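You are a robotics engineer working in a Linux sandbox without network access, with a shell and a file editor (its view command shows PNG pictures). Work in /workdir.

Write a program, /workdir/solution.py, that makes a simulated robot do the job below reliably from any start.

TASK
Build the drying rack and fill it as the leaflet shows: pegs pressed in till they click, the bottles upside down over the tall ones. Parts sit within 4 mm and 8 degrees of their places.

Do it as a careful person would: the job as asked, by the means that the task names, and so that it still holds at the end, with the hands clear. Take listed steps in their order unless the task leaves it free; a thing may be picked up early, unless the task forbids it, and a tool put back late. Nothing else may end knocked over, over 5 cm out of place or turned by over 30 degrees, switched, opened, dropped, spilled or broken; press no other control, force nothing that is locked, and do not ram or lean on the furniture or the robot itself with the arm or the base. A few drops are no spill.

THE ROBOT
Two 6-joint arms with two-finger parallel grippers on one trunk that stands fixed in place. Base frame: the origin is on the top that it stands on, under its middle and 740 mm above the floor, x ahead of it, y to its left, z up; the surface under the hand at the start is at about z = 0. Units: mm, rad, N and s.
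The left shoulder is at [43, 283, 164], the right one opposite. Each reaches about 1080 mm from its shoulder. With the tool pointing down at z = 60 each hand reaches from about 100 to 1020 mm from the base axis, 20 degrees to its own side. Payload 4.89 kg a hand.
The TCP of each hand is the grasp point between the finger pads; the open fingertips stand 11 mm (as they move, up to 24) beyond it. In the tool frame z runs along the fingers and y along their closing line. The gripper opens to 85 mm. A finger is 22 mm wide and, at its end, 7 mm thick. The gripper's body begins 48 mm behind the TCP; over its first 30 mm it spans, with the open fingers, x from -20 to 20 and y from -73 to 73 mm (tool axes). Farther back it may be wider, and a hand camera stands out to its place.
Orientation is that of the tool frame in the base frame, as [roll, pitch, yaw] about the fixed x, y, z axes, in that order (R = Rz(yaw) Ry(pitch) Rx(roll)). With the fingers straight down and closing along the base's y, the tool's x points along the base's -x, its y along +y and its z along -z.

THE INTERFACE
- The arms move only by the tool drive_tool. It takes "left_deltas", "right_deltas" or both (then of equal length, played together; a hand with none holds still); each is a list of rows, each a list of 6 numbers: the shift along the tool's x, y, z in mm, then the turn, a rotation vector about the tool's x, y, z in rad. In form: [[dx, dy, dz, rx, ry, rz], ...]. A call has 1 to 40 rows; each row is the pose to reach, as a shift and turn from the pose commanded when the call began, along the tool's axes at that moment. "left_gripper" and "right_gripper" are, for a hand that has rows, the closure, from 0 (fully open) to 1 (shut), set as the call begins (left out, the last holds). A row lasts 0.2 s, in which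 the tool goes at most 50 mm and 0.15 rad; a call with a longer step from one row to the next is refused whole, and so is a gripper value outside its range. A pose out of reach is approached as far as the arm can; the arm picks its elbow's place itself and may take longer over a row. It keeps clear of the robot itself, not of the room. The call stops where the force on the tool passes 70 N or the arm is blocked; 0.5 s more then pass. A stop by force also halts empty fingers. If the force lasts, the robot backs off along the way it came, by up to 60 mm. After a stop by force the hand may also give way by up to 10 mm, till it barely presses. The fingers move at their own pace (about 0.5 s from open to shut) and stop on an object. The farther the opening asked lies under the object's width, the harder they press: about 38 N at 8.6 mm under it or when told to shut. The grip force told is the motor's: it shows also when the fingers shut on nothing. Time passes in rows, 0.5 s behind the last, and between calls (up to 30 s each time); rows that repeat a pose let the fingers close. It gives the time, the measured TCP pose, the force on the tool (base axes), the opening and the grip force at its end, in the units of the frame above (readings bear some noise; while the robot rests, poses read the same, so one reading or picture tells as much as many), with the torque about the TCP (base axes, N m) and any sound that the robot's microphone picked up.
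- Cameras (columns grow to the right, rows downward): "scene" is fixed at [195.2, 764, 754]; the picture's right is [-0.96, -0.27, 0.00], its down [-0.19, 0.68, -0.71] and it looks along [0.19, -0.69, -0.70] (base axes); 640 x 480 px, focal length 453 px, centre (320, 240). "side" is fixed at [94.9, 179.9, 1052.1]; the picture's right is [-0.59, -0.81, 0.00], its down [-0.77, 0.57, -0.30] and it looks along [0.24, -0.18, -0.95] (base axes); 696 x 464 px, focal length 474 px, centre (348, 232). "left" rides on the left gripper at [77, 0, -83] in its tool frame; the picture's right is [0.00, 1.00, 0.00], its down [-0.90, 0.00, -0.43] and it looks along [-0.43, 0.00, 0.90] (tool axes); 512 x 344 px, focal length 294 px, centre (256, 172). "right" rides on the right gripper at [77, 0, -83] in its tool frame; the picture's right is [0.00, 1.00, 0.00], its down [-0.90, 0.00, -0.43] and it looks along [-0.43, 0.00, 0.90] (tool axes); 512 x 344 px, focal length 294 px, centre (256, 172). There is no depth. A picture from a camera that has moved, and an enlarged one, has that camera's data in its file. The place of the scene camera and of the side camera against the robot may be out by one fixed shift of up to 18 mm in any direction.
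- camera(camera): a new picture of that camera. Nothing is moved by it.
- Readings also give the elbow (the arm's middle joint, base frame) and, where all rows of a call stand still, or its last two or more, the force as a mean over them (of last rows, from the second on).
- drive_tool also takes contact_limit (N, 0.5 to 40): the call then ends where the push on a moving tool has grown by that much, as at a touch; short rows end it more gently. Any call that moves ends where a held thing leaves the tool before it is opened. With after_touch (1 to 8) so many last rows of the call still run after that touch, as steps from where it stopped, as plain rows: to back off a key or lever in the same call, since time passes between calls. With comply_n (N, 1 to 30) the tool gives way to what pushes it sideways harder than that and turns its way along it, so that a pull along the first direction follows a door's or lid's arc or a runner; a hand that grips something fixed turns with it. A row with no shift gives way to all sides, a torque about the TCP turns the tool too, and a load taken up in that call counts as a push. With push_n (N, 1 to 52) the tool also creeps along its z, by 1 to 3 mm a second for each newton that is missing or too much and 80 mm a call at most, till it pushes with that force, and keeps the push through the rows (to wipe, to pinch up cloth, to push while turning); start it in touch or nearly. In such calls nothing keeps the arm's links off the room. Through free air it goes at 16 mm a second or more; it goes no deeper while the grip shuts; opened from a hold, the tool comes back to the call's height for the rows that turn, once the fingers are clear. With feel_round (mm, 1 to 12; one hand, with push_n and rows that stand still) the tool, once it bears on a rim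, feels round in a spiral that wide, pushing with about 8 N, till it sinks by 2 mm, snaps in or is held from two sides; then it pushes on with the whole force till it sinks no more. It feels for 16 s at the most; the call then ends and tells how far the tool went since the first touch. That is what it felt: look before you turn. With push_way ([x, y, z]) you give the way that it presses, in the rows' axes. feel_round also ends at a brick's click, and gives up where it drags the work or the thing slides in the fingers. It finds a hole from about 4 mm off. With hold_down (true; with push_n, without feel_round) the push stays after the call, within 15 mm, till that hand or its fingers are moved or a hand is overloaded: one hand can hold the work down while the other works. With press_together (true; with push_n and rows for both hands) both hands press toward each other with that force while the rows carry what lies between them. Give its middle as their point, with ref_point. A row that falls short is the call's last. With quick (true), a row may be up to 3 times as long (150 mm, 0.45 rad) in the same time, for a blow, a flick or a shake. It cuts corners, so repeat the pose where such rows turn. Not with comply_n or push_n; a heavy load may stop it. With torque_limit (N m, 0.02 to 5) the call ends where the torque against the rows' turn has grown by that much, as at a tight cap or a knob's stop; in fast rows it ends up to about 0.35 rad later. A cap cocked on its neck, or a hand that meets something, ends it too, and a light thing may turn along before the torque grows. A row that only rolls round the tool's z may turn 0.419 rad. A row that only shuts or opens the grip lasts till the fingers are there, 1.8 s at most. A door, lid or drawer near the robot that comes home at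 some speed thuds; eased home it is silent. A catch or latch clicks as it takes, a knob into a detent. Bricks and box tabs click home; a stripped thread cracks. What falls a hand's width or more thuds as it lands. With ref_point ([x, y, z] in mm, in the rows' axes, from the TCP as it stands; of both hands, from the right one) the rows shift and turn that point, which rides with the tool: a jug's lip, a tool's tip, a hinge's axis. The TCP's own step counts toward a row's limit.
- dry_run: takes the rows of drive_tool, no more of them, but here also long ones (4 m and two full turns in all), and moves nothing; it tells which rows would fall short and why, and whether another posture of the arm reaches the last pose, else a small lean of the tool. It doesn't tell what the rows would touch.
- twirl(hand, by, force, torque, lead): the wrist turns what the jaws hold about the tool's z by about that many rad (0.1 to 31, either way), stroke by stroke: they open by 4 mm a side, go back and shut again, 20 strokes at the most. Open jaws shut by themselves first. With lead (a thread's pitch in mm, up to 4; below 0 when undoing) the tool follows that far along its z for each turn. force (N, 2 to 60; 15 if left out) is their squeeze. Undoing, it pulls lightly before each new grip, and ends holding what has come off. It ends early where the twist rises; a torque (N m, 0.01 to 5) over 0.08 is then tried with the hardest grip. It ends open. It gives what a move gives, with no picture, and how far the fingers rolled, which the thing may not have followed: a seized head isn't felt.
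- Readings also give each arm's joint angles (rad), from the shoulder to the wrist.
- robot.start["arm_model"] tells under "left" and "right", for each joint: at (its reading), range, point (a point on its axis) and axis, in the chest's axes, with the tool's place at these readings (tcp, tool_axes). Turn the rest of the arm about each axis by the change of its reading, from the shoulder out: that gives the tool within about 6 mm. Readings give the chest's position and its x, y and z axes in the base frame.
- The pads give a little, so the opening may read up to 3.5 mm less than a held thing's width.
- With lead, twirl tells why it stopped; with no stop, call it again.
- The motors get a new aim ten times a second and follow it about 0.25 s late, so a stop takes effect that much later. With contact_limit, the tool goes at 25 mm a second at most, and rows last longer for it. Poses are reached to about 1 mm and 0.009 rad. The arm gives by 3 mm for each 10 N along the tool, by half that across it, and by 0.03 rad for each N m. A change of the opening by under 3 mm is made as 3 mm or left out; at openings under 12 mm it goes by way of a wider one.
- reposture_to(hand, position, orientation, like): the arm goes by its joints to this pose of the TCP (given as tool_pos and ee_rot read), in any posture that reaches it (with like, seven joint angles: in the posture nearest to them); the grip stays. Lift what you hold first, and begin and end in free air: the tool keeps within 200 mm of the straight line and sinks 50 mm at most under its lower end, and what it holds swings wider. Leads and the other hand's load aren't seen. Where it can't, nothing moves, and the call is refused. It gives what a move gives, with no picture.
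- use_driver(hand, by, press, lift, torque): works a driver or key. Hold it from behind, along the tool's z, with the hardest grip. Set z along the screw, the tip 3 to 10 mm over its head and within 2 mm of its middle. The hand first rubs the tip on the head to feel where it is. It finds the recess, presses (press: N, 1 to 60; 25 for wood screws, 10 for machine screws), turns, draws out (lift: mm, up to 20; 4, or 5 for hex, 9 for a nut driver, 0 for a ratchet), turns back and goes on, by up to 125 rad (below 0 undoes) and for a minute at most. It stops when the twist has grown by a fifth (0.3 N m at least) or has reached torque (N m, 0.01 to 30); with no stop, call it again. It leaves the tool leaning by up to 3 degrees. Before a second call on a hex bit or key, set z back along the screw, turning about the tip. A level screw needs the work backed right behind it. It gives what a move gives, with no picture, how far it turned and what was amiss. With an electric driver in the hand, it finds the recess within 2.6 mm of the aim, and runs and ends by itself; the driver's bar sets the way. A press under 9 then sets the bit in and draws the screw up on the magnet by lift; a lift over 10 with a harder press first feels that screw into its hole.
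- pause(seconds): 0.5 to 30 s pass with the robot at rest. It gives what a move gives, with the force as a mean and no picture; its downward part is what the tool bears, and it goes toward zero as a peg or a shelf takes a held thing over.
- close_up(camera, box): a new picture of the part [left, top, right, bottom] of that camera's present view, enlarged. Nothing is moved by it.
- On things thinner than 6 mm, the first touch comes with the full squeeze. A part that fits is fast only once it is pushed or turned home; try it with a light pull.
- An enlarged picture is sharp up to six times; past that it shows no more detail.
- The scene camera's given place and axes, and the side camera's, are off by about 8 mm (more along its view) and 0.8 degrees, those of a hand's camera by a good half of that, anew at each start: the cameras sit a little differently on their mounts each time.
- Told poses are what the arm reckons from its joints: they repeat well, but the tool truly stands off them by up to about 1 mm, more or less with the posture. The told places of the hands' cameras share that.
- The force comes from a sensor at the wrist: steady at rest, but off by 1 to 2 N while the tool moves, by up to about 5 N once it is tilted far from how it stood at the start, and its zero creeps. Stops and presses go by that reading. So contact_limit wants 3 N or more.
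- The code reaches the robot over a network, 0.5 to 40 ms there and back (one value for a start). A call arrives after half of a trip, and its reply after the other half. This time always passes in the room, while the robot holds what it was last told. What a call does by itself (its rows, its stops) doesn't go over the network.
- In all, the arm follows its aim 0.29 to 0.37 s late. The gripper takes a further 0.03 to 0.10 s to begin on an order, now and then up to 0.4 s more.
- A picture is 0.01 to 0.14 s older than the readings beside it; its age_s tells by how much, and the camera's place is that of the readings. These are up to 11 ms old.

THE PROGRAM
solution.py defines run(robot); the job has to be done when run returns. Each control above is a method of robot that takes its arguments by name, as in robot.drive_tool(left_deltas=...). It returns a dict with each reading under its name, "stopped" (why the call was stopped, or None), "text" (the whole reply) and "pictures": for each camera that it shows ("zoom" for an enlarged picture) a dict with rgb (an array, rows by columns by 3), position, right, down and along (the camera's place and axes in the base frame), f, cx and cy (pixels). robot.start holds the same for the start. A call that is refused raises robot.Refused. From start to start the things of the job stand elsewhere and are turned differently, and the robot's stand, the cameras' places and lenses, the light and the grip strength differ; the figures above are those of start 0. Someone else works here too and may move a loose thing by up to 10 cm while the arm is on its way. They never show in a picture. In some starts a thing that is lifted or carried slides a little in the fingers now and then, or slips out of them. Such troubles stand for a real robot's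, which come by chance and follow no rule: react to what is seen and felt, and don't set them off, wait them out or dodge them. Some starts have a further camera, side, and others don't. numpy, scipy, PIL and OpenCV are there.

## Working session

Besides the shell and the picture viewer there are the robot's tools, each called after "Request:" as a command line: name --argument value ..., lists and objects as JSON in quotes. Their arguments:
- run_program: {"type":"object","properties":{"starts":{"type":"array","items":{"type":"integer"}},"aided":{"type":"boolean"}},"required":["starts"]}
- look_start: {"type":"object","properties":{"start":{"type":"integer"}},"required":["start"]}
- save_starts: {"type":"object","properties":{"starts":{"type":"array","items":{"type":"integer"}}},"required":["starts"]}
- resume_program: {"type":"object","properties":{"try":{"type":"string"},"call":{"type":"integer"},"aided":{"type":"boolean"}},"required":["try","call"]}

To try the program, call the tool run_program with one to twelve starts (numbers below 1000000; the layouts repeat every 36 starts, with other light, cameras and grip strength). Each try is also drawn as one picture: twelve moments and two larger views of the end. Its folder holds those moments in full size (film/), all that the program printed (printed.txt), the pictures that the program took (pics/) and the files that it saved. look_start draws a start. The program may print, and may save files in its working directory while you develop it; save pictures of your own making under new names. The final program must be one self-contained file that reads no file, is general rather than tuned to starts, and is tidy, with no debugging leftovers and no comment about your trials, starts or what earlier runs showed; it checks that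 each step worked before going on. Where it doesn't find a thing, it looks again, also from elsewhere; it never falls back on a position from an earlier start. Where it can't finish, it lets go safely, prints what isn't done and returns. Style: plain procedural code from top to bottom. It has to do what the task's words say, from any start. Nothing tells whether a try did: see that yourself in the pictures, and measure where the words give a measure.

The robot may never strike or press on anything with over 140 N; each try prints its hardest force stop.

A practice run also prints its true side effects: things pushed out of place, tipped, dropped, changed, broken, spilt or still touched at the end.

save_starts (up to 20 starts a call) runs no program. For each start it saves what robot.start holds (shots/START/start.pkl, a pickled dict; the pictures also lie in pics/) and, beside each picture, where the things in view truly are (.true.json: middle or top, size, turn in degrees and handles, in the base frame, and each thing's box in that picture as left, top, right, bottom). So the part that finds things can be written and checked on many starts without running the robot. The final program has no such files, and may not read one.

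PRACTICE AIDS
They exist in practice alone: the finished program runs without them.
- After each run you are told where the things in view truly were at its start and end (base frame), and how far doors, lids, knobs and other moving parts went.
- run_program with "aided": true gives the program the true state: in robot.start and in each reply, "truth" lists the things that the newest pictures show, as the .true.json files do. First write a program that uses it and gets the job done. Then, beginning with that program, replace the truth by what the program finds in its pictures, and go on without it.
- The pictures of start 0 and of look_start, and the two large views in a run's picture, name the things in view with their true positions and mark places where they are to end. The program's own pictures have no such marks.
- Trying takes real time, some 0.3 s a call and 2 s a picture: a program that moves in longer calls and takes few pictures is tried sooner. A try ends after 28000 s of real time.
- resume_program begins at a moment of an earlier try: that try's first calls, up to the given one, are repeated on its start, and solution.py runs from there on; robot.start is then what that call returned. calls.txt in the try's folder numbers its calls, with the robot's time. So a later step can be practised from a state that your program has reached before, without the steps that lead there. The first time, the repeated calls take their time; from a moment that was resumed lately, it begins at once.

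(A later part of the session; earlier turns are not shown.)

```bash
cd /workdir && cat dev/p3_vision.py dev/p4_finding.py
```

```text
# ---------------------------------------------------------------- pictures

def close_up(hand, corner, size):
    """An enlarged part of a hand camera's picture."""
    area = [float(v) for v in np.r_[corner, np.add(corner, size)]]
    return job["robot"].close_up(camera=hand, box=area)["pictures"]["zoom"]


def make_view(hand, shot, rgb):
    """A picture with its camera, and with the pixels marked that show the robot itself."""
    view = {"hand": hand, "rgb": rgb, "mount": frame(shot["position"], shot["along"], shot["right"]),
            "f": shot["f"], "centre": np.array([shot["cx"], shot["cy"]]) - 0.5, "maps": {},
            "smooth": cv2.GaussianBlur(rgb.astype(np.float32), (0, 0), 0.8)}
    eye, shapes = camera(view)[:3, 3], []
    for arm in HANDS:
        middles, radii, limb, limbs = arm_balls(arm, posture(arm), gap(arm))
        base = np.linspace(*limbs[0, 0], 5)
        for middle, radius in zip(np.r_[middles[0, limb < 9], base], np.r_[radii[limb < 9], [LIMB_RADII[0] + 12] * 5]):
            distance = np.linalg.norm(middle - eye)
            if distance > radius + 6:
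                spread = (radius + 1) / np.sqrt(distance ** 2 - (radius + 1) ** 2)
                shapes.append(apply(frame(eye, middle - eye), (distance - radius) * (spread * ROUND + Z)))
        shapes += [corners(box(tool(arm), np.add(spans, (-1.2, 1.2)))) for spans in finger_boxes(gap(arm))]
    view["depth"] = paint(view, shapes + [corners(solid) for solid in MAST[:2]])
    view["robot"] = view["depth"] > 0
    return view


def wide_view(hand):
    """All that a hand camera sees, at twice its resolution."""
    half = PICTURE / 2
    tiles = [[close_up(hand, half * (column, row), half) for column in (0, 1)] for row in (0, 1)]
    return make_view(hand, tiles[0][0], np.vstack([np.hstack([tile["rgb"] for tile in row]) for row in tiles]))


def near_view(hand, points, border=12.0):
    """A close picture of the place of some points."""
    lens = {"hand": hand, "mount": tool(hand) @ CAMERA, "f": job["focal"][hand], "centre": PICTURE / 2}
    pixels, scale = project(lens, points)
    low = np.clip(pixels.min(0) - border / scale.min(), 0, PICTURE)
    high = np.clip(pixels.max(0) + border / scale.min(), 0, PICTURE)
    size = PICTURE * np.clip(((high - low) / PICTURE).max(), 0.25, 1)
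    shot = close_up(hand, np.clip((low + high - size) / 2, 0, PICTURE - size), size)
    return make_view(hand, shot, shot["rgb"])


def camera(view):
    return view["mount"] @ job["correction"][view["hand"]]


def project(view, points):
    """Where points appear in a view, and how many mm a pixel spans there."""
    local = apply(np.linalg.inv(camera(view)), points)
    scale = np.maximum(local[..., 2], 3.0) / view["f"]
    return view["centre"] + local[..., :2] / scale[..., None], scale


def on_level(view, pixels, height):
    """The points at this height that appear at these pixels."""
    pose = camera(view)
    rays = ((np.asarray(pixels) - view["centre"]) / view["f"]) @ pose[:3, :2].T + pose[:3, 2]
    return pose[:3, 3] + rays * (height - pose[2, 3]) / np.minimum(rays[..., 2:], -0.02)


def corners(solid):
    """Points round a solid."""
    outer = np.r_[ROUND - Z, ROUND + Z] if solid[15] else np.array(list(itertools.product((-1, 1), repeat=3)))
    return solid[:3] + (outer * solid[12:15]) @ solid[3:12].reshape(3, 3)


def paint(view, shapes):
    """For each pixel, how far ahead the nearest of some convex shapes begins that covers it; 0 where none does."""
    depth, inward = np.zeros(view["rgb"].shape[:2], np.uint16), np.linalg.inv(camera(view))
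    for local in sorted((apply(inward, points) for points in shapes), key=lambda local: -local[:, 2].min()):
        if unit(local.mean(0))[2] > 0.1:
            pixels = np.clip(view["centre"] + view["f"] * local[:, :2] / np.maximum(local[:, 2:], 1), -2e4, 2e4)
            cv2.fillConvexPoly(depth, cv2.convexHull(np.int32(pixels * 8)), max(local[:, 2].min(), 1), cv2.LINE_8, 3)
    return depth


def sample(image, pixels):
    pixels = np.float32(pixels)
    return cv2.remap(image, pixels[..., 0], pixels[..., 1], cv2.INTER_LINEAR, borderMode=cv2.BORDER_REPLICATE)


def colour_map(view, colour):
    """From 0 to 1, how surely each pixel has a colour."""
    if colour not in view["maps"]:
        red, green, blue = cv2.split(view["smooth"] * np.float32(job["balance"][view["hand"]]))
        total = red + green + blue + 12
        levels = red[::4, ::4]
        light = red / (np.median(levels[levels >= 0.4 * np.percentile(levels, 85)]) + 0.1)
        redness, yellowness = (red - green) / total, (red + green - 2 * blue) / total
        bounds = [a * redness + b * yellowness + c * light + d for a, b, c, d in COLOURS[colour]]
        doubtful = 0.5 * colour_map(view, "shaded blue") if colour == "blue" else 0
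        view["maps"][colour] = np.clip(np.min(bounds, 0) + 0.5, doubtful, 1)
    return view["maps"][colour]


# ---------------------------------------------------------------- outlines

def round_outline(outline, eye, spacing):
    """Points on the visible outline of a turned part, and the outward normals of its surface there."""
    profile = np.array(outline, float)
    bore = profile[:, 1].min() if np.array_equal(profile[0], profile[-1]) else 0.0
    outer = profile[:2] if bore else profile
    if not bore:
        profile = np.r_[[(profile[0, 0], 0)], profile, [(profile[-1, 0], 0)]]
    slopes = np.diff(profile, axis=0)
    normals = unit(slopes[:, ::-1] * (-1, 1))
    away, bearing = np.hypot(*eye[:2]), np.arctan2(eye[1], eye[0])
    found = []
    for i, (start, slope, normal) in enumerate(zip(profile, slopes, normals)):
        level = normal @ start - normal[0] * eye[2]
        if abs(level) < abs(normal[1]) * away and start[1] > bore:
            count = int(np.linalg.norm(slope) / spacing)
            for place in start + slope * ((np.arange(count) + 0.5) / max(count, 1))[:, None]:
                found += [np.r_[place, normal, side * np.arccos(level / normal[1] / away)] for side in (1, -1)]
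        if start[1] > 0 and slopes[i - 1, 1] * slope[0] > slopes[i - 1, 0] * slope[1]:
            turns = np.linspace(-np.pi, np.pi, int(2 * np.pi * start[1] / spacing) + 6, endpoint=False)
            sight = np.column_stack([np.full(len(turns), eye[2]), away * np.cos(turns)]) - start
            before, after = sight @ normals[i - 1], sight @ normal
            mixed = np.abs(after)[:, None] * normals[i - 1] + np.abs(before)[:, None] * normal
            found += [np.r_[start, unit(m), t] for m, t in zip(mixed[before * after < 0], turns[before * after < 0])]
    height, radius, up, out, around = np.array(found).reshape(-1, 5).T
    outward = np.column_stack([np.cos(around + bearing), np.sin(around + bearing), 0 * around])
    points, normals = outward * radius[:, None] + np.outer(height, Z), outward * out[:, None] + np.outer(up, Z)
    reach = np.linspace(-1, 1, 61)[:, None] * np.hypot(outer[-1, 0], 2 * outer[:, 1].max())
    rays = (points + 0.6 * normals)[:, None] + reach * unit(eye - points)[:, None]
    across = np.hypot(rays[..., 0], rays[..., 1])
    clear = ~((across >= bore) & (across < np.interp(rays[..., 2], *outer.T, left=0, right=0))).any(1)
    return points[clear], normals[clear]


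def flat_outline(half, low, high, eye, spacing):
    """Points on the outline of a flat block, short of its corners, and the outward normals there."""
    points, normals = [], []
    for (across, along), side in itertools.product(((0, 1), (1, 0)), (1, -1)):
        outward, lengthwise = side * np.eye(3)[across], np.eye(3)[along]
        middle = outward * half[across] + Z * (low if eye @ outward > half[across] else high)
        normal = unit(np.cross(lengthwise, eye - middle))
        for place in np.arange(12 - half[along], half[along] - 12, spacing):
            points.append(middle + place * lengthwise)
            normals.append(normal * np.sign(normal @ outward))
    return np.array(points), np.array(normals)


def outlines(thing, eye):
    """The outlines of a thing as seen from a point of its own frame: points, normals and colour of each."""
    kind = thing["kind"]
    if kind in BLOCKS:
        found = [flat_outline(*BLOCKS[kind], eye, 6.0) + (COLOUR[kind],)]
        for colour, sockets in (("yellow", YELLOW_SOCKETS), ("green", GREEN_SOCKETS)) if kind == "deck" else ():
            for place in np.column_stack([sockets, np.zeros(len(sockets))]):
                points, normals = round_outline(SOCKET, eye - place, 2.5)
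                found.append((points + place, normals, colour))
        return found
    foot = Z * LENGTH[kind] / 2
    points, normals = round_outline(OUTLINES[kind], eye + foot, 1.2 + LENGTH[kind] / 60)
    plain = points[:, 2] < (BRISTLES if kind == "brush" else np.inf)
    found = [(points[plain] - foot, normals[plain], COLOUR[kind]), (points[~plain] - foot, normals[~plain], None)]
    for end, radius in MOUTHS.get(kind, ()):
        if eye[2] * end > LENGTH[kind] / 2 + 0.4 * np.hypot(*eye[:2]):
            ring = np.r_[ROUND, apply(turn(np.pi / 24 * Z), ROUND)] if kind in RINGS else ROUND
            points = radius * ring + end * foot
            normals = unit(np.cross(np.cross(Z, ring), eye - points))
            found.append((points, -normals * np.sign((normals * ring).sum(1))[:, None], None))
    return found


def find_edges(thing, view, solids, reach):
    """Look across the outlines of a thing for edges, up to reach mm to either side.

    Gives the outline points that are in sight, their normals, how far outside of each the edge lies, how clear
    the edge is, and how well the colours fit on its two sides; and the share of the points that is in sight.
    """
    pose, eye = thing["pose"], camera(view)[:3, 3]
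    parts = outlines(thing, apply(np.linalg.inv(pose), [eye])[0])
    points = apply(pose, np.concatenate([part[0] for part in parts]))
    normals = np.concatenate([part[1] for part in parts]) @ pose[:3, :3].T
    pixels, scale = project(view, points)
    seen = ((pixels > 4) & (pixels < np.array(view["rgb"].shape[1::-1]) - 5)).all(1)
    cover = view["depth"][tuple(np.int32(pixels[seen]).T[::-1])]
    seen[seen] = (cover == 0) | (cover > scale[seen] * view["f"])
    if seen.any():
        rays = points[seen, None] + unit(eye - points[seen])[:, None] * np.geomspace(2, 170, 36)[:, None]
        seen[seen] = distances(rays, solids).min(1) > -1.0
    if seen.sum() < 6:
        return np.zeros((0, 3)), np.zeros((0, 3)), np.zeros(0), np.zeros(0), np.zeros(0), 0.0
    across = project(view, points + normals)[0] - pixels
    step = np.maximum(reach / 8, 0.6 * scale)
    offsets = np.arange(-12, 13)
    lines = pixels[:, None] + (step[:, None] * offsets)[..., None] * across[:, None]
    rgb = sample(view["smooth"], lines)
    change = np.linalg.norm(rgb[:, 2:] - rgb[:, :-2], axis=-1) / (rgb[:, 1:-1].mean(-1) + 25)
    inside, contrast, core = np.full((len(points), 19), 0.6), np.ones((len(points), 19)), np.zeros(len(points))
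    ends = np.cumsum([len(part[0]) for part in parts])
    for (part, _, colour), end in zip(parts, ends):
        if colour and len(part):
            some = slice(end - len(part), end)
            member = sample(colour_map(view, colour), lines[some])
            inside[some] = np.maximum(member[:, :-6], member[:, 1:-5])
            contrast[some] = 1 - 0.8 * np.minimum(member[:, 6:], member[:, 5:-1])
            core[some] = sample(colour_map(view, colour), (pixels - 2.2 * across)[None, some])[0]
    peak = (change[:, 2:-2] >= change[:, 1:-3]) & (change[:, 2:-2] >= change[:, 3:-1])
    clear = change[:, 2:-2] / (change[:, 2:-2] + 0.12) * peak
    near = np.exp(-0.5 * (step[:, None] * offsets[3:-3] / np.maximum(reach, 2 * scale)[:, None]) ** 2)
    best, rows = np.argmax(clear * (inside * contrast + 0.2) * near, 1), np.arange(len(points))
    before, top, after = [change[rows, best + k] for k in (1, 2, 3)]
    outside = (best - 9 + np.clip((after - before) / (4 * top - 2 * before - 2 * after + 1e-6), -0.5, 0.5)) * step
    fits = np.maximum(inside[rows, best], 0.6 * core) * contrast[rows, best]
    return points[seen], normals[seen], outside[seen], clear[rows, best][seen], fits[seen], seen.mean()


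def fit(thing, views, reaches=(5, 3, 2, 1.2, 1.2), doubt=(30, 30, 4, 0.15), calibrating=False):
    """A copy of the thing, moved till its outlines lie on the edges in the views, with marks for that match.

    doubt tells how far it may be from its given pose: along x, y and z, and in tilt. When calibrating, the
    camera of the views is corrected along with it. The marks are "match" and "in sight", from 0 to 1.
    """
    start, thing, hand = thing["pose"], dict(thing), views[0]["hand"]
    others = [other for other in job["things"]
              if other["kind"] != thing["kind"] or np.linalg.norm(place_of(other) - start[:3, 3]) > 9]
    others += [held(arm) for arm, load in job["load"].items() if load and load["kind"] != thing["kind"]]
    solids = job["fixtures"] + [solid for other in others for solid in part_solids(other)]
    solids = [solid for solid in solids if solid[2] + solid[14] > 12 and thing["kind"] != "leaflet"]
    mounting = np.array([8, 8, 8, 0.03, 0.03, 0.03]) * (calibrating or 1e-6)
    trust = 1 / np.r_[doubt[:3], doubt[3], doubt[3], 1.0, mounting]
    for reach in reaches:
        pose = thing["pose"]
        moved = np.r_[pose[:3, 3] - start[:3, 3], Rotation.from_matrix(pose[:3, :3] @ start[:3, :3].T).as_rotvec(),
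                      np.hstack(steps(np.eye(4), job["correction"][hand])) * calibrating]
        rows, gaps, marks = [np.diag(trust)], [-trust * moved], []
        for view in views:
            points, normals, outside, clear, fits, share = find_edges(thing, view, solids, reach)
            lens, blur = camera(view), 0.45 + 0.5 * project(view, pose[None, :3, 3])[1][0]
            weight = clear * (fits + 0.2) / (1 + (outside / (0.3 * reach + 0.5 * blur)) ** 2)
            weight = np.sqrt(weight / (len(points) + 30)) * 5 / blur
            slopes = [normals, np.cross(points - pose[:3, 3], normals),
                      -normals @ lens[:3, :3], -np.cross(points - lens[:3, 3], normals) @ lens[:3, :3]]
            rows.append(np.hstack(slopes) * weight[:, None])
            gaps.append(outside * weight)
            hits = np.minimum(clear / 0.4, 1) * (0.3 + 0.7 * np.minimum(fits / 0.6, 1))
            marks.append((hits @ np.exp(-0.5 * (outside / blur) ** 2) / (len(points) + 2), share))
        change = np.linalg.lstsq(np.vstack(rows), np.hstack(gaps), rcond=None)[0]
        thing["pose"] = turn(change[3:6], pose[:3, 3] + change[:3]) @ shifted(pose, -pose[:3, 3])
        if calibrating:
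            job["correction"][hand] = job["correction"][hand] @ turn(change[9:], change[6:9])
    matches, shares = np.array(marks).T
    thing["match"], thing["in sight"] = matches @ shares / (shares.sum() + 1e-6), shares.max()
    return thing


# ---------------------------------------------------------------- finding things

def known(kind):
    return [thing for thing in job["things"] if thing["kind"] == kind]


def loose(kind=None):
    """The parts that are not yet in their places."""
    return [thing for thing in job["things"] if "views" in thing and kind in (None, thing["kind"])]


def place_of(thing):
    return thing["pose"][:3, 3]


def held(hand):
    load = job["load"][hand]
    return {"kind": load["kind"], "pose": tool(hand) @ load["grip"]}


def forget(thing):
    job["things"] = [other for other in job["things"] if other is not thing]


def is_clear(thing):
    return thing["match"] > 0.5 and thing["in sight"] > 0.45


def upended(thing):
    return dict(thing, pose=thing["pose"] @ turn(np.pi * X))


def blobs(mask, least):
    """The pixels of each patch of a mask that is not too small, the largest first."""
    _, labels, stats, _ = cv2.connectedComponentsWithStats(np.uint8(mask))
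    found = []
    for label in np.argsort(-stats[1:, 4])[:(stats[1:, 4] > least).sum()] + 1:
        left, top, width, height = stats[label, :4]
        found.append(np.argwhere(labels[top:top + height, left:left + width] == label)[:, ::-1] + (left, top))
    return found


def find_tray(view):
    """The tray, if all of it shows; or None."""
    for pixels in blobs((colour_map(view, "teal") > 0.5) & ~view["robot"], 3000)[:1]:
        middle, size, degrees = cv2.minAreaRect(np.float32(on_level(view, pixels, TRAY_RIM)[:, :2]))
        short = turn(np.radians(degrees + 90 * (size[0] > size[1])) * Z)[:3, 0]
        tray = {"kind": "tray", "pose": frame(np.r_[middle, 0], Z, short * np.sign(short[0]))}
        tray = fit(tray, [view], (8, 5, 3, 2), (30, 30, 4, 0.001))
        return tray if is_clear(tray) and np.allclose(sorted(size), np.multiply(TRAY_HALF, 2), atol=25) else None
    return None


def find_deck(view):
    """The deck, by the pattern of its sockets; or None."""
    sockets = np.column_stack([YELLOW_SOCKETS + GREEN_SOCKETS, np.full(7, SOCKET_HEIGHT)])
    level = BOARD[2][1] + DECK_THICKNESS
    spots = [[on_level(view, pixels.mean(0), level + SOCKET_HEIGHT) for pixels in
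              blobs((colour_map(view, colour) > 0.5) & ~view["robot"], 40)[:20]] for colour in ("yellow", "green")]
    poses = []
    for yellow, green, a, b in itertools.product(*spots, sockets[:4], sockets[4:]):
        if abs(np.linalg.norm(green - yellow) - np.linalg.norm(b - a)) < 7:
            poses.append(frame((green + yellow) / 2, Z, green - yellow) @ np.linalg.inv(frame((a + b) / 2, Z, b - a)))
    if not poses:
        return None
    pixels = project(view, apply(np.array(poses), (sockets[:, None] + 5.5 * ROUND[::3]).reshape(-1, 3)))[0]
    votes = (sample(colour_map(view, "yellow"), pixels[:, :32]).sum(1)
             + sample(colour_map(view, "green"), pixels[:, 32:]).sum(1))
    deck = fit({"kind": "deck", "pose": poses[np.argmax(votes)]}, [view], (8, 6, 4, 3, 2), (30, 30, 15, 0.15))
    return deck if is_clear(deck) and votes.max() > 22 else None


def find_leaflet(views, tray):
    """The leaflet, which leans somewhere behind the tray; or None."""
    tries = [{"kind": "leaflet", "pose": tray["pose"] @ frame(LEAFLET_MIDDLE + y * Y, LEAFLET_FACING)}
             for y in range(-90, 91, 30)]
    best = max((fit(leaflet, views, (25, 15, 8, 4, 2), (20, 40, 2, 0.01)) for leaflet in tries), key=lambda t: t["match"])
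    return best if best["match"] > 0.3 else None


def silhouette(view, thing, only_coloured=False):
    """A mask of the pixels that a part covers."""
    kind = thing["kind"]
    rims = [apply(thing["pose"], radius * ROUND + (height - LENGTH[kind] / 2) * Z) for height, radius in OUTLINES[kind]]
    if kind in RINGS:
        hole = np.logical_and(paint(view, [rims[2]]), paint(view, [rims[3]]))
        return np.uint8((paint(view, [np.r_[rims[0], rims[1]]]) > 0) & ~hole)
    parts = [np.r_[a, b] for a, b in zip(rims, rims[1:])]
    if only_coloured and kind == "brush":
        return np.uint8((paint(view, parts[:1]) > 0) & (paint(view, parts[2:]) == 0))
    return np.uint8(paint(view, parts) > 0)


def ground(point):
    """The height of the board, the deck or the table under a point."""
    for thing, spans, height in [(deck, [(-h, h) for h in DECK_HALF], place_of(deck)[2]) for deck in known("deck")] + [
            (tray, BOARD[:2], BOARD[2][1]) for tray in known("tray")]:
        local = apply(np.linalg.inv(thing["pose"]), [point])[0]
        if all(low < value < high for value, (low, high) in zip(local, spans)):
            return height
    return 0.0


def slide_onto(view, thing, evidence, pixels):
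    """Slide a part over the table till its shape best covers a patch of its colour; gives a score and the part."""
    shape = silhouette(view, thing, only_coloured=True)
    left, top, width, tall = cv2.boundingRect(shape)
    (middle,), (scale,) = project(view, [place_of(thing)])
    shrink = min(1.0, scale / (1.0 if thing["kind"] in RINGS else RADIUS[thing["kind"]] / 5))
    if min(width, tall) * shrink < 4:
        return 0.0, thing
    low, high = np.maximum(pixels.min(0) - (width, tall), 0), pixels.max(0) + (width, tall)
    patch, shape = [cv2.resize(np.float32(image), None, None, shrink, shrink, cv2.INTER_AREA) for image in
                    (evidence[low[1]:high[1], low[0]:high[0]], shape[top:top + tall, left:left + width])]
    shape = np.pad(shape, 4)
    whole = cv2.fillConvexPoly(shape.copy(), cv2.convexHull(cv2.findNonZero(shape)), 1)
    band = cv2.dilate(whole, np.ones((5, 5))) - whole
    response = cv2.filter2D(patch, -1, shape / shape.sum() - 0.6 * band / band.sum(), anchor=(4, 4),
                            borderType=cv2.BORDER_CONSTANT)
    _, score, _, corner = cv2.minMaxLoc(response)
    place = on_level(view, middle + np.divide(corner, shrink) + low - (left, top), place_of(thing)[2])
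    covered = min(shape.sum() / shrink ** 2 / len(pixels), 1)
    return score + 0.1 * covered, dict(thing, pose=shifted(thing["pose"], place - place_of(thing)))


def guesses(view, kind, evidence, pixels):
    """Ways for a part to stand or lie that would explain a patch of its colour."""
    def guess(axis, middle):
        height = LENGTH[kind] / 2 if axis[2] else RADIUS[kind]
        floor = ground(on_level(view, middle, DECK_LEVEL / 2 + height))
        floor += 8 * (kind == "seal" and floor == BOARD[2][1])
        place = on_level(view, middle, floor + height)
        return slide_onto(view, {"kind": kind, "pose": frame(place, axis)}, evidence, pixels)

    lying = sorted((guess(axis, pixels.mean(0)) for axis in ROUND[:12] if kind != "seal"), key=lambda entry: -entry[0])
    found = [guess(thing["pose"][:3, 2], project(view, [place_of(thing)])[0][0])
             for _, thing in [guess(Z, pixels.mean(0))] + lying[:2]]
    return [thing for score, thing in found if score > max(0.33, max(entry[0] for entry in found) - 0.2)]


def best_fit(candidates, views):
    """The best of some poses of a part, each tried both ways round. A poor fit is tried again from nearby."""
    def best_of(things):
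        things = things + [upended(thing) for thing in things if thing["kind"] not in RINGS + ("deck",)]
        return max((fit(thing, views) for thing in things), key=lambda thing: thing["match"] + 0.2 * thing["in sight"])

    best = best_of(candidates)
    if best["kind"] == "collar" and best["match"] < 0.85:
        return best_of([best] + [dict(thing, pose=shifted(thing["pose"], 3.5 * way))
                                 for thing in candidates for way in ROUND[::4]])
    if abs(best["pose"][2, 2]) < 0.5 and 0.4 < best["match"] < 0.75:
        return best_of([dict(best, pose=best["pose"] @ turn(0 * Z, by * Z)) for by in (0, -8, 8, -16, 16)])
    return best


def right_way_round(thing, views):
    """A part, or the same upended if the views show it so. The holder is told by its mouth alone."""
    if thing["kind"] != "holder":
        return best_fit([thing], views)
    for view in views[::-1]:
        eye = apply(np.linalg.inv(thing["pose"]), [camera(view)[:3, 3]])[0]
        if abs(eye[2]) > LENGTH["holder"] / 2 + 0.45 * np.hypot(*eye[:2]):
            end = np.sign(eye[2]) * LENGTH["holder"] / 2 * Z
            pixels = project(view, apply(thing["pose"], end + np.multiply.outer((10, 15), ROUND)))[0]
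            inside, rim = sample(view["smooth"], pixels).sum(-1) + 10
            is_open = np.median(np.abs(np.log(inside / rim))) > 0.15
            return thing if is_open == (eye[2] > 0) else upended(thing)
    return thing


def is_on_table(point):
    x, y, _ = apply(np.linalg.inv(known("tray")[0]["pose"]), [point])[0]
    return -370 < x < 400 and abs(y) < 590 and np.hypot(*point[:2]) > 80


def detect(view, kind, explained):
    """Add the parts of a kind that show in a view outside the explained pixels, and mark their pixels too."""
    member = colour_map(view, COLOUR[kind])
    for pixels in blobs((member > 0.5) | view["robot"], 25) if COLOUR[kind] == "black" else ():
        explained[tuple(pixels.T[::-1])] |= view["robot"][tuple(pixels.T[::-1])].any()
    for _ in range(2):
        count = len(job["things"])
        for pixels in blobs((member > 0.5) & ~explained, 25)[:25]:
            place = on_level(view, pixels.mean(0), 20)
            area = (~explained[tuple(pixels.T[::-1])]).sum() * project(view, [place])[1][0] ** 2
            if not (0.4 * RADIUS[kind] ** 2 + 70 < area < 60000 and is_on_table(place)):
                continue
            candidates = guesses(view, kind, np.where(explained, 0, member - 0.5), pixels)
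            thing = best_fit(candidates, [view]) if candidates else None
            if thing is None or not is_clear(thing) or not is_on_table(place_of(thing)):
                continue
            taken = [solid for other in known(kind) for solid in part_solids(other)] if kind in RINGS else room_solids()
            if distances(thing["pose"][None, :3, 3], taken)[0] > -2:
                job["things"].append(dict(thing, views=[view]))
                explained |= cv2.dilate(silhouette(view, thing), np.ones((5, 5))) > 0
        if len(job["things"]) == count:
            break


def scan(view):
    """Bring what is known of the loose parts up to date with a view. Till a camera is calibrated, it only
    serves to find the deck."""
    for thing in loose() if view["hand"] in job["calibrated"] else ():
        again = fit(thing, [view], (4, 2, 1.5), (4, 4, 3, 0.1))
        if is_clear(again):
            thing["views"] = thing["views"][-1:] + [view]
            thing.update(fit(thing, thing["views"], (3, 2, 1.2)))
        elif again["in sight"] > 0.7 and again["match"] < 0.35:
            forget(thing)
    deck = None if known("deck") else find_deck(view)
    if deck is not None:
        job["things"].append(dict(deck, views=[]))
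    if view["hand"] not in job["calibrated"] or not known("deck"):
        return
    explained = view["robot"].copy()
    for thing in job["things"]:
        if thing["kind"] in OUTLINES:
            mask = silhouette(view, thing)
        else:
            coloured = {"deck": slice(2, None), "tray": slice(5 if loose("deck") else 4)}.get(thing["kind"], slice(1))
            mask = paint(view, [corners(solid) for solid in part_solids(thing)[coloured]])
        explained |= cv2.dilate(mask, np.ones((5, 5))) > 0
    for kind in ("bottle", "brush", "green peg", "holder", "yellow peg", "seal", "collar"):
        detect(view, kind, explained)


def balance_colours(view, tray):
    """Take the colour cast of a camera from the bare board beside the tray."""
    spots = [(x, y, BOARD[2][1]) for x in np.r_[-118:-85:8, 90:180:8] for y in range(-120, 121, 8)]
    pixels = np.int32(project(view, apply(tray["pose"], spots))[0])
    pixels = pixels[((pixels >= 0) & (pixels < view["rgb"].shape[1::-1])).all(1)]
    wood = np.median(view["rgb"][tuple(pixels.T[::-1])][~view["robot"][tuple(pixels.T[::-1])]], 0)
    job["balance"][view["hand"]] = WOOD * wood[1] / wood
    view["maps"].clear()


def set_fixtures(tray):
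    """The table, the furniture and all that is fixed on the board, from the place of the tray."""
    pose = shifted(tray["pose"], -place_of(tray)[2] * Z)
    job["fixtures"] = [box(np.eye(4), ((-900, 900), (-2000, 2000), (-100, 0)))]
    job["fixtures"] += [box(pose, spans) for spans in [BOARD] + RAILS + CHOCKS + FURNITURE]
    job["fixtures"] += [cylinder(*apply(pose, [(x, y, 0), (x, y, top)]), radius) for x, y, radius, top in STANDS]
```

```bash
cd /workdir && cat dev/p5_planning.py
```

```text
# ---------------------------------------------------------------- choosing how to look, grip and hand over

def viewpoint(hand, point, distance, tilt, dislike=None):
    """A posture from which a hand camera sees a point, and one for the other arm; or None.

    The line of sight is about tilt degrees off the vertical. dislike gives a cost for poses of the camera.
    """
    tilts = np.unique(np.clip(tilt + np.array([-15, 0, 15, 30]), 0, 80))
    choices = [(lean, np.sin(np.radians(lean)) * way + np.cos(np.radians(lean)) * Z, heading)
               for lean in tilts for way in ROUND[::2 if lean else 24] for heading in ROUND[::2]]
    lenses = np.array([frame(point + distance * sight, -sight, heading) for _, sight, heading in choices]) @ turn(-0.1 * X)
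    joints = inverse(hand, lenses @ np.linalg.inv(CAMERA))
    costs = effort(posture(hand), joints) + np.abs([choice[0] - tilt for choice in choices]) / 6
    costs = np.where(in_range(joints), costs + (dislike(lenses) if dislike else 0), np.inf)
    order = np.argsort(costs)[:np.isfinite(costs).sum()]
    shares, room = np.linspace(0.1, 1 - 30 / distance, 14), room_solids()
    rays = lenses[:, None, :3, 3] + shares[:, None] * (point - lenses[:, None, :3, 3])
    postures = [posture(OTHER[hand])] + (PARKED if job["load"][OTHER[hand]] is None else [])
    for parked in postures:
        other = other_arm(hand, parked)
        for some in np.array_split(order, len(order) // 40 + 1):
            limbs = forward(hand, joints[some])[1]
            arms = [limb_distances(rays[some], limbs[:, i]) - LIMB_RADII[i] for i in range(5)]
            some = some[(np.min(arms + [distances(rays[some], other[0])], 0) > 30 * shares).all(1)
                        & (distances(rays[some], room + other[1]) > 0).all(1)] if len(some) else some
            if len(some):
                free = leeway(hand, joints[some], FULL_GAP, room, other, travelling=True)
                good = (free[:, :4].min(1) >= 0) & (free[:, 4] > -40)
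                if good.any():
                    return joints[some[good][0]], parked
    return None


def look_from(hand, point, distance, tilt, dislike=None):
    """Turn a hand camera to a point; tells whether that could be done."""
    found = None if job["load"][hand] else viewpoint(hand, np.array(point, float), distance, tilt, dislike)
    return found is not None and try_travel(hand, found[0], FULL_GAP, found[1])


@functools.lru_cache(None)
def grips(kind):
    """Ways to hold a part: its poses in the tool frame, and for each how poor the hold is, the angle in degrees
    by which the tool is off the top of the part, and how much of the top is left free."""
    tip = fingertip(WIDTH[kind])
    if kind == "deck":
        poses = np.array([frame((0, 0, tip + 9), -Z, side * Y) @ turn(0 * Z, -np.mean(TAB[0]) * X) for side in (1, -1)])
        return poses, np.zeros(2), np.zeros(2), np.zeros(2)
    length, (low, high) = LENGTH[kind], SHANK[kind]
    pitches = np.array([0, 180] + [side * pitch for pitch in (15, 30, 45, 55, 65, 78, 90, 102, 115, 125, 135, 150, 165)
                                   for side in (1, -1)])
    depths = np.r_[-4:6, 7, 10, 14, 18] if RADIUS[kind] < 8 else np.r_[0:5, 6, 9, 12, 15, 18, 22]
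    choices = np.array(list(itertools.product(pitches, np.arange(0, length + 1, max(length // 16, 2)), depths)), float)
    pitch, height, depth = choices.T
    axes = np.outer(np.sin(np.radians(pitch)), X) - np.outer(np.cos(np.radians(pitch)), Z)
    places = np.outer(tip - depth, Z) + (length / 2 - height)[:, None] * axes
    _, first = np.unique(np.column_stack([pitch, places]).round(), axis=0, return_index=True)
    poses = turn(np.outer(np.pi - np.radians(pitch[first]), Y), places[first])
    heights = np.arange(low + 0.25, high, 0.5)
    line = apply(poses, np.outer(heights - length / 2, Z))
    covered = (np.abs(line[..., 0]) < 10.5) & (line[..., 2] < tip - 0.7) & (line[..., 2] > tip - 36)
    bite, middle = covered.sum(1) / 2, (covered * heights).sum(1) / np.maximum(covered.sum(1), 1)
    inside = np.where(covered, np.minimum(tip - line[..., 2], 11 - np.abs(line[..., 0])), 0).max(1)
    local = np.linalg.inv(poses)
    palm = palm_room(local, WIDTH[kind], part_solids({"kind": kind, "pose": np.eye(4)}))
    free_top = length / 2 - apply(local, finger_points(WIDTH[kind])[:, :3])[..., 2].max(1)
    poor = (2.5 * np.maximum(1 - bite / min(high - low, 26), 0) + np.abs(middle - length / 2) / 60
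            + 2 * np.maximum(1 - inside / min(0.7 * RADIUS[kind], 10), 0))
    good = (bite >= LEAST_BITE[kind]) & (inside > 2.2) & (palm > 1)
    return poses[good], poor[good], np.abs(pitch[first][good]), free_top[good]


def end_grips(kind):
    """The same for ways to hold a short part by its two ends, which only serve to move it elsewhere."""
    side, offset, depth = np.array(list(itertools.product((1, -1), (0, 3, -3, 6, -6), np.arange(2.5, 6, 0.5)))).T
    places = np.outer(offset, X) + np.outer(fingertip(LENGTH[kind]) - depth, Z)
    poses = turn(np.outer(side * np.pi / 2, X), places)
    return poses, np.abs(offset) / 10 + (6 - depth) / 2, np.full(len(side), 90.0), np.zeros(len(side))


def width_in(kind, grip):
    """The width of a part between the pads."""
    return LENGTH[kind] if abs(grip[1, 2]) > 0.7 else WIDTH[kind]


def lead_in(pose, rise):
    """Poses of the tool from a part's place outward: straight up first, then back along the tool."""
    ups = np.array([up * Z for up in np.linspace(0, rise, int(rise / 16) + 2)])
    backs = rise * Z - np.outer(np.linspace(0, max(115 - rise, 20), 4)[1:], pose[:3, 2])
    return np.array([shifted(pose, offset) for offset in np.r_[ups, backs]])


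def reaches(hand, poses, opening, room):
    """The postures of an arm along these poses, and one for the other arm; or None if it cannot go there."""
    joints = inverse(hand, poses)
    if in_range(joints).all() and leeway(hand, joints, opening, room).min() >= 0:
        parked = aside(hand, joints, opening)
        if parked is not None:
            return joints, parked
    return None


def finger_room(poses, opening, solids):
    """How far the fingers at each pose are from the solids."""
    points = finger_points(opening)[:, :3]
    return np.concatenate([distances(apply(some, points), solids).min(1)
                           for some in np.array_split(poses, len(poses) // 300 + 1)])


def palm_room(poses, opening, solids):
    """The same for the rest of the gripper."""
    balls = hand_balls(opening)
    return (distances(apply(poses, balls[:, :3]), solids) - balls[:, 3]).min(1)


def spins(kind, count=24):
    return turn(np.outer(np.arange(1 if kind == "deck" else count) * 2 * np.pi / count, Z))


def ways_to_put(hand, kind, grip, target):
    """How a hand can bring a part that it holds to its place, the best way first."""
    room, poses = room_solids(), shifted(target, RELEASE[kind] * Z) @ spins(kind) @ np.linalg.inv(grip)
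    joints = inverse(hand, poses)
    for play_room in (8, 4.5):
        opening = WIDTH[kind] + play_room
        spare = finger_room(shifted(poses, 1.5 * Z), opening + 6, room)
        costs = np.where(in_range(joints), effort(posture(hand), joints) - 0.5 * np.minimum(spare, 3), np.inf)
        for index in np.argsort(costs)[:np.isfinite(costs).sum()]:
            found = reaches(hand, shifted(lead_in(poses[index], LEAD_IN[kind]), 1.0 * Z), opening, room)
            if found is not None:
                yield {"pose": poses[index], "opening": opening, "joints": found[0], "parked": found[1]}


def ways_to_take(thing, play_room, by_ends):
    """Grips on a lying or standing part that leave the fingers room, with the hand, the use and the cost of each."""
    kind, room, axis = thing["kind"], room_solids(but=thing) + FEET, thing["pose"][:3, 2]
    holds, poor, pitch, free_top = end_grips(kind) if by_ends else grips(kind)
    heading = Z if abs(axis[2]) < 0.9 else (thing if kind == "deck" else known("tray")[0])["pose"][:3, 0]
    poses = (frame(place_of(thing), axis, heading) @ spins(kind))[:, None] @ np.linalg.inv(holds)
    lean = np.degrees(np.arccos(np.clip(-poses[..., 2, 2], -1, 1)))
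    spin, hold = np.nonzero((lean < 62) & (np.abs(poses[..., 2, 1]) < (0.6 if kind not in RINGS else 0.3)))
    width = width_in(kind, holds[0])
    shut = width - SQUEEZE[kind] * (kind == "seal")
    tips = [(x, y, fingertip(width)) for x in (-11, 11) for y in (-shut / 2, shut / 2)]
    low = distances(apply(poses[spin, hold], tips), room).min(1) < 0
    spin, hold = spin[~low], hold[~low]
    poses, lean, opening = poses[spin, hold], lean[spin, hold], width + play_room
    wanted_top = min(0.4 * LENGTH.get(kind, np.inf), 40)
    uses = {"put": np.where(pitch <= 55, (pitch / 22) ** 2, np.inf),
            "hand over": np.where(free_top > 0.7 * wanted_top, 4 + 5 * np.maximum(1 - free_top / wanted_top, 0), np.inf),
            "lay aside": np.full(len(holds), 30.0)}
    groups = spin * 1000 + np.unique(holds[:, :3, 2].round(2), axis=0, return_inverse=True)[1].ravel()[hold]
    spare, options = np.full(len(poses), np.nan), []
    for use, extra in uses.items():
        costs = poor[hold] + extra[hold] + (lean / 30) ** 2 + 6 * poses[:, 2, 1] ** 2
        order = np.argsort(costs)[:np.isfinite(costs).sum()]
        for group in np.unique(groups[order]):
            members = order[groups[order] == group]
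            for some in np.array_split(members, len(members) // 12 + 1):
                new = some[np.isnan(spare[some])]
                if len(new):
                    tight = (finger_room(poses[new], opening, room) < 1) | (palm_room(poses[new], opening, room) < 4)
                    spare[new] = np.where(tight, -1, finger_room(shifted(poses[new], 3 * Z), opening + 5, room))
                if (spare[some] > -1).any():
                    total = np.where(spare[some] > -1, costs[some] - 0.3 * np.minimum(spare[some], 2), np.inf)
                    options.append((total.min(), use, poses[some[np.argmin(total)]], holds[hold[some[np.argmin(total)]]]))
                    break
    ways = []
    for hand in HANDS if options else ():
        joints = inverse(hand, np.array([option[2] for option in options]))
        ways += [{"cost": cost + 0.25 * effort(PARKED[0], q), "use": use, "pose": pose, "grip": grip, "hand": hand,
                  "opening": opening} for (cost, use, pose, grip), q in zip(options, joints) if in_range(q)]
    return sorted(ways, key=lambda way: way["cost"])


def way_to_hand_over(giver, kind, grip, target):
    """Where and how the other hand can take a part over, so that it can then put it in; or None."""
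    taker, opening = OTHER[giver], WIDTH[kind] + 10
    holds, poor, pitch, _ = [column[grips(kind)[2] <= 45] for column in grips(kind)]
    relative = ((grip @ spins(kind, 8))[:, None] @ np.linalg.inv(holds)).reshape(-1, 4, 4)
    holds, crossed = np.tile(holds, (8, 1, 1)), np.abs(relative[:, 1, 1])
    order = np.argsort(np.tile(poor + (pitch / 15) ** 2, 8) + 0.5 * crossed)
    giving = gripper_solids(np.eye(4), WIDTH[kind] + 4) + gripper_solids(np.eye(4), opening)
    random, room, tried = job["random"], room_solids(), []
    backs = turn(0 * ROUND[:4], np.outer([0, -20, -45, -70], Z))
    for some in np.array_split(order, len(order) // 150 + 1):
        some = some[finger_room(relative[some], opening - 4, giving) > 2.5]
        for index in some[palm_room(relative[some], opening, giving) > 5] if len(some) else ():
            if len(tried) > 7:
                return None
            if any(np.allclose(relative[index, :3, :3], earlier, atol=0.01) for earlier in tried):
                continue
            tried.append(relative[index, :3, :3])
            put = next(ways_to_put(taker, kind, holds[index], target), None)
            if put is None:
                continue
            places = random.uniform((270, -200, 230), (470, 200, 420), (5000, 3))
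            poses = turn(Rotation.random(5000, random).as_rotvec(), places) @ np.linalg.inv(grip)
            mine, yours = inverse(giver, poses), inverse(taker, poses @ relative[index])
            costs = effort(PARKED[0], mine) + effort(put["joints"][-1], yours)
            costs = np.where(in_range(mine) & in_range(yours), costs, np.inf)
            for pose in poses[np.argsort(costs)[:min(np.isfinite(costs).sum(), 40)]]:
                mine, yours = inverse(giver, pose @ backs), inverse(taker, pose @ relative[index] @ backs)
                if not (in_range(mine - 0.08) & in_range(mine + 0.08) & in_range(yours - 0.08) & in_range(yours + 0.08)).all():
                    continue
                free = np.r_[leeway(giver, mine, opening, room, other_arm(giver, yours[0], opening)),
                             leeway(taker, yours, opening, room, other_arm(taker, mine[0], opening))]
                if free[:, 0].min() > 15 and free[:, 1:3].min() > 5 and free[:, 3].min() > 0:
                    return {"giver": mine[0], "taker": yours[-1], "grip": holds[index], "opening": opening,
                            "relative": relative[index]}
    return None


def way_to_lay_aside(hand, kind, grip):
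    """How a hand can put a part down on a free piece of the board, as steadily as its grip allows; or None."""
    room, tray, opening = room_solids(), known("tray")[0]["pose"], width_in(kind, grip) + 8
    spots = apply(tray, [(x, y, BOARD[2][1]) for x in range(-70, 141, 15) for y in range(-350, 351, 25)])
    clearance = distances(spots + 12 * Z, [solid for solid in room if solid[2] + solid[14] > 7])
    half = np.hypot(*DECK_HALF) if kind == "deck" else LENGTH[kind] / 2 + RADIUS[kind]
    spots = spots[np.argsort(np.abs(spots[:, 1]) / 10 - np.minimum(clearance, half + 50))[:12]]
    slopes = {"deck": (90,), "collar": (90, -90), "seal": (90, -90), "holder": (90, -90, 0), "bottle": (90, -90, 0)}
    for slope in np.radians(slopes.get(kind, (0,)) + ((20, -20, 40, -40, 60, -60) if kind != "deck" else ())):
        axes = np.cos(slope) * ROUND[::2] + np.sin(slope) * Z
        parts = np.array([frame(0 * Z, axis, Z if abs(slope) < 1.5 else way) for axis, way in zip(axes, ROUND[::2])])
        poses = (parts[:, None] @ spins(kind, 24 if abs(slope) < 1.5 else 1) @ np.linalg.inv(grip)).reshape(-1, 4, 4)
        poses = poses[np.argsort(poses[:, 2, 2])[:min((poses[:, 2, 2] < -0.55).sum(), 24)]]
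        height = DECK_THICKNESS if kind == "deck" else LENGTH[kind] / 2 * abs(np.sin(slope)) + RADIUS[kind] * np.cos(slope)
        for spot, pose in itertools.product(spots, poses):
            lowest = apply(pose, finger_points(opening - 8)[:, :3])[:, 2].min()
            pose = shifted(pose, spot + max(height, -lowest) * Z)
            found = reaches(hand, shifted(lead_in(pose, 40), 2 * Z), opening, room)
            if found is not None:
                return {"pose": pose, "opening": opening, "joints": found[0], "parked": found[1]}
    return None


def plan(thing, target, failed=()):
    """The best way to take a part such that it can be brought to its place; or None."""
    kind, room, fallback = thing["kind"], room_solids(but=thing), None
    for by_ends, play_room in itertools.product((False, True) if kind == "yellow peg" else (False,), (8, 4.5)):
        tries = 0
        for way in ways_to_take(thing, play_room, by_ends):
            if any(hand == way["hand"] and np.allclose(pose[:3, :3], way["pose"][:3, :3], atol=0.1) for hand, pose in failed):
                continue
            if way["use"] == "hand over" and tries > 12 or way["use"] == "lay aside" and fallback:
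                continue
            found = reaches(way["hand"], lead_in(way["pose"], LEAD_IN[kind]), way["opening"], room)
            if found is None:
                continue
            way["joints"], way["parked"] = found
            if way["use"] == "lay aside":
                fallback = way
                continue
            tries += way["use"] == "hand over"
            kept = job["things"]
            forget(thing)
            if way["use"] == "put":
                onward = next(ways_to_put(way["hand"], kind, way["grip"], target), None)
            else:
                onward = way["meeting"] = way_to_hand_over(way["hand"], kind, way["grip"], target)
            job["things"] = kept
            if onward is not None:
                return way
    return fallback
```

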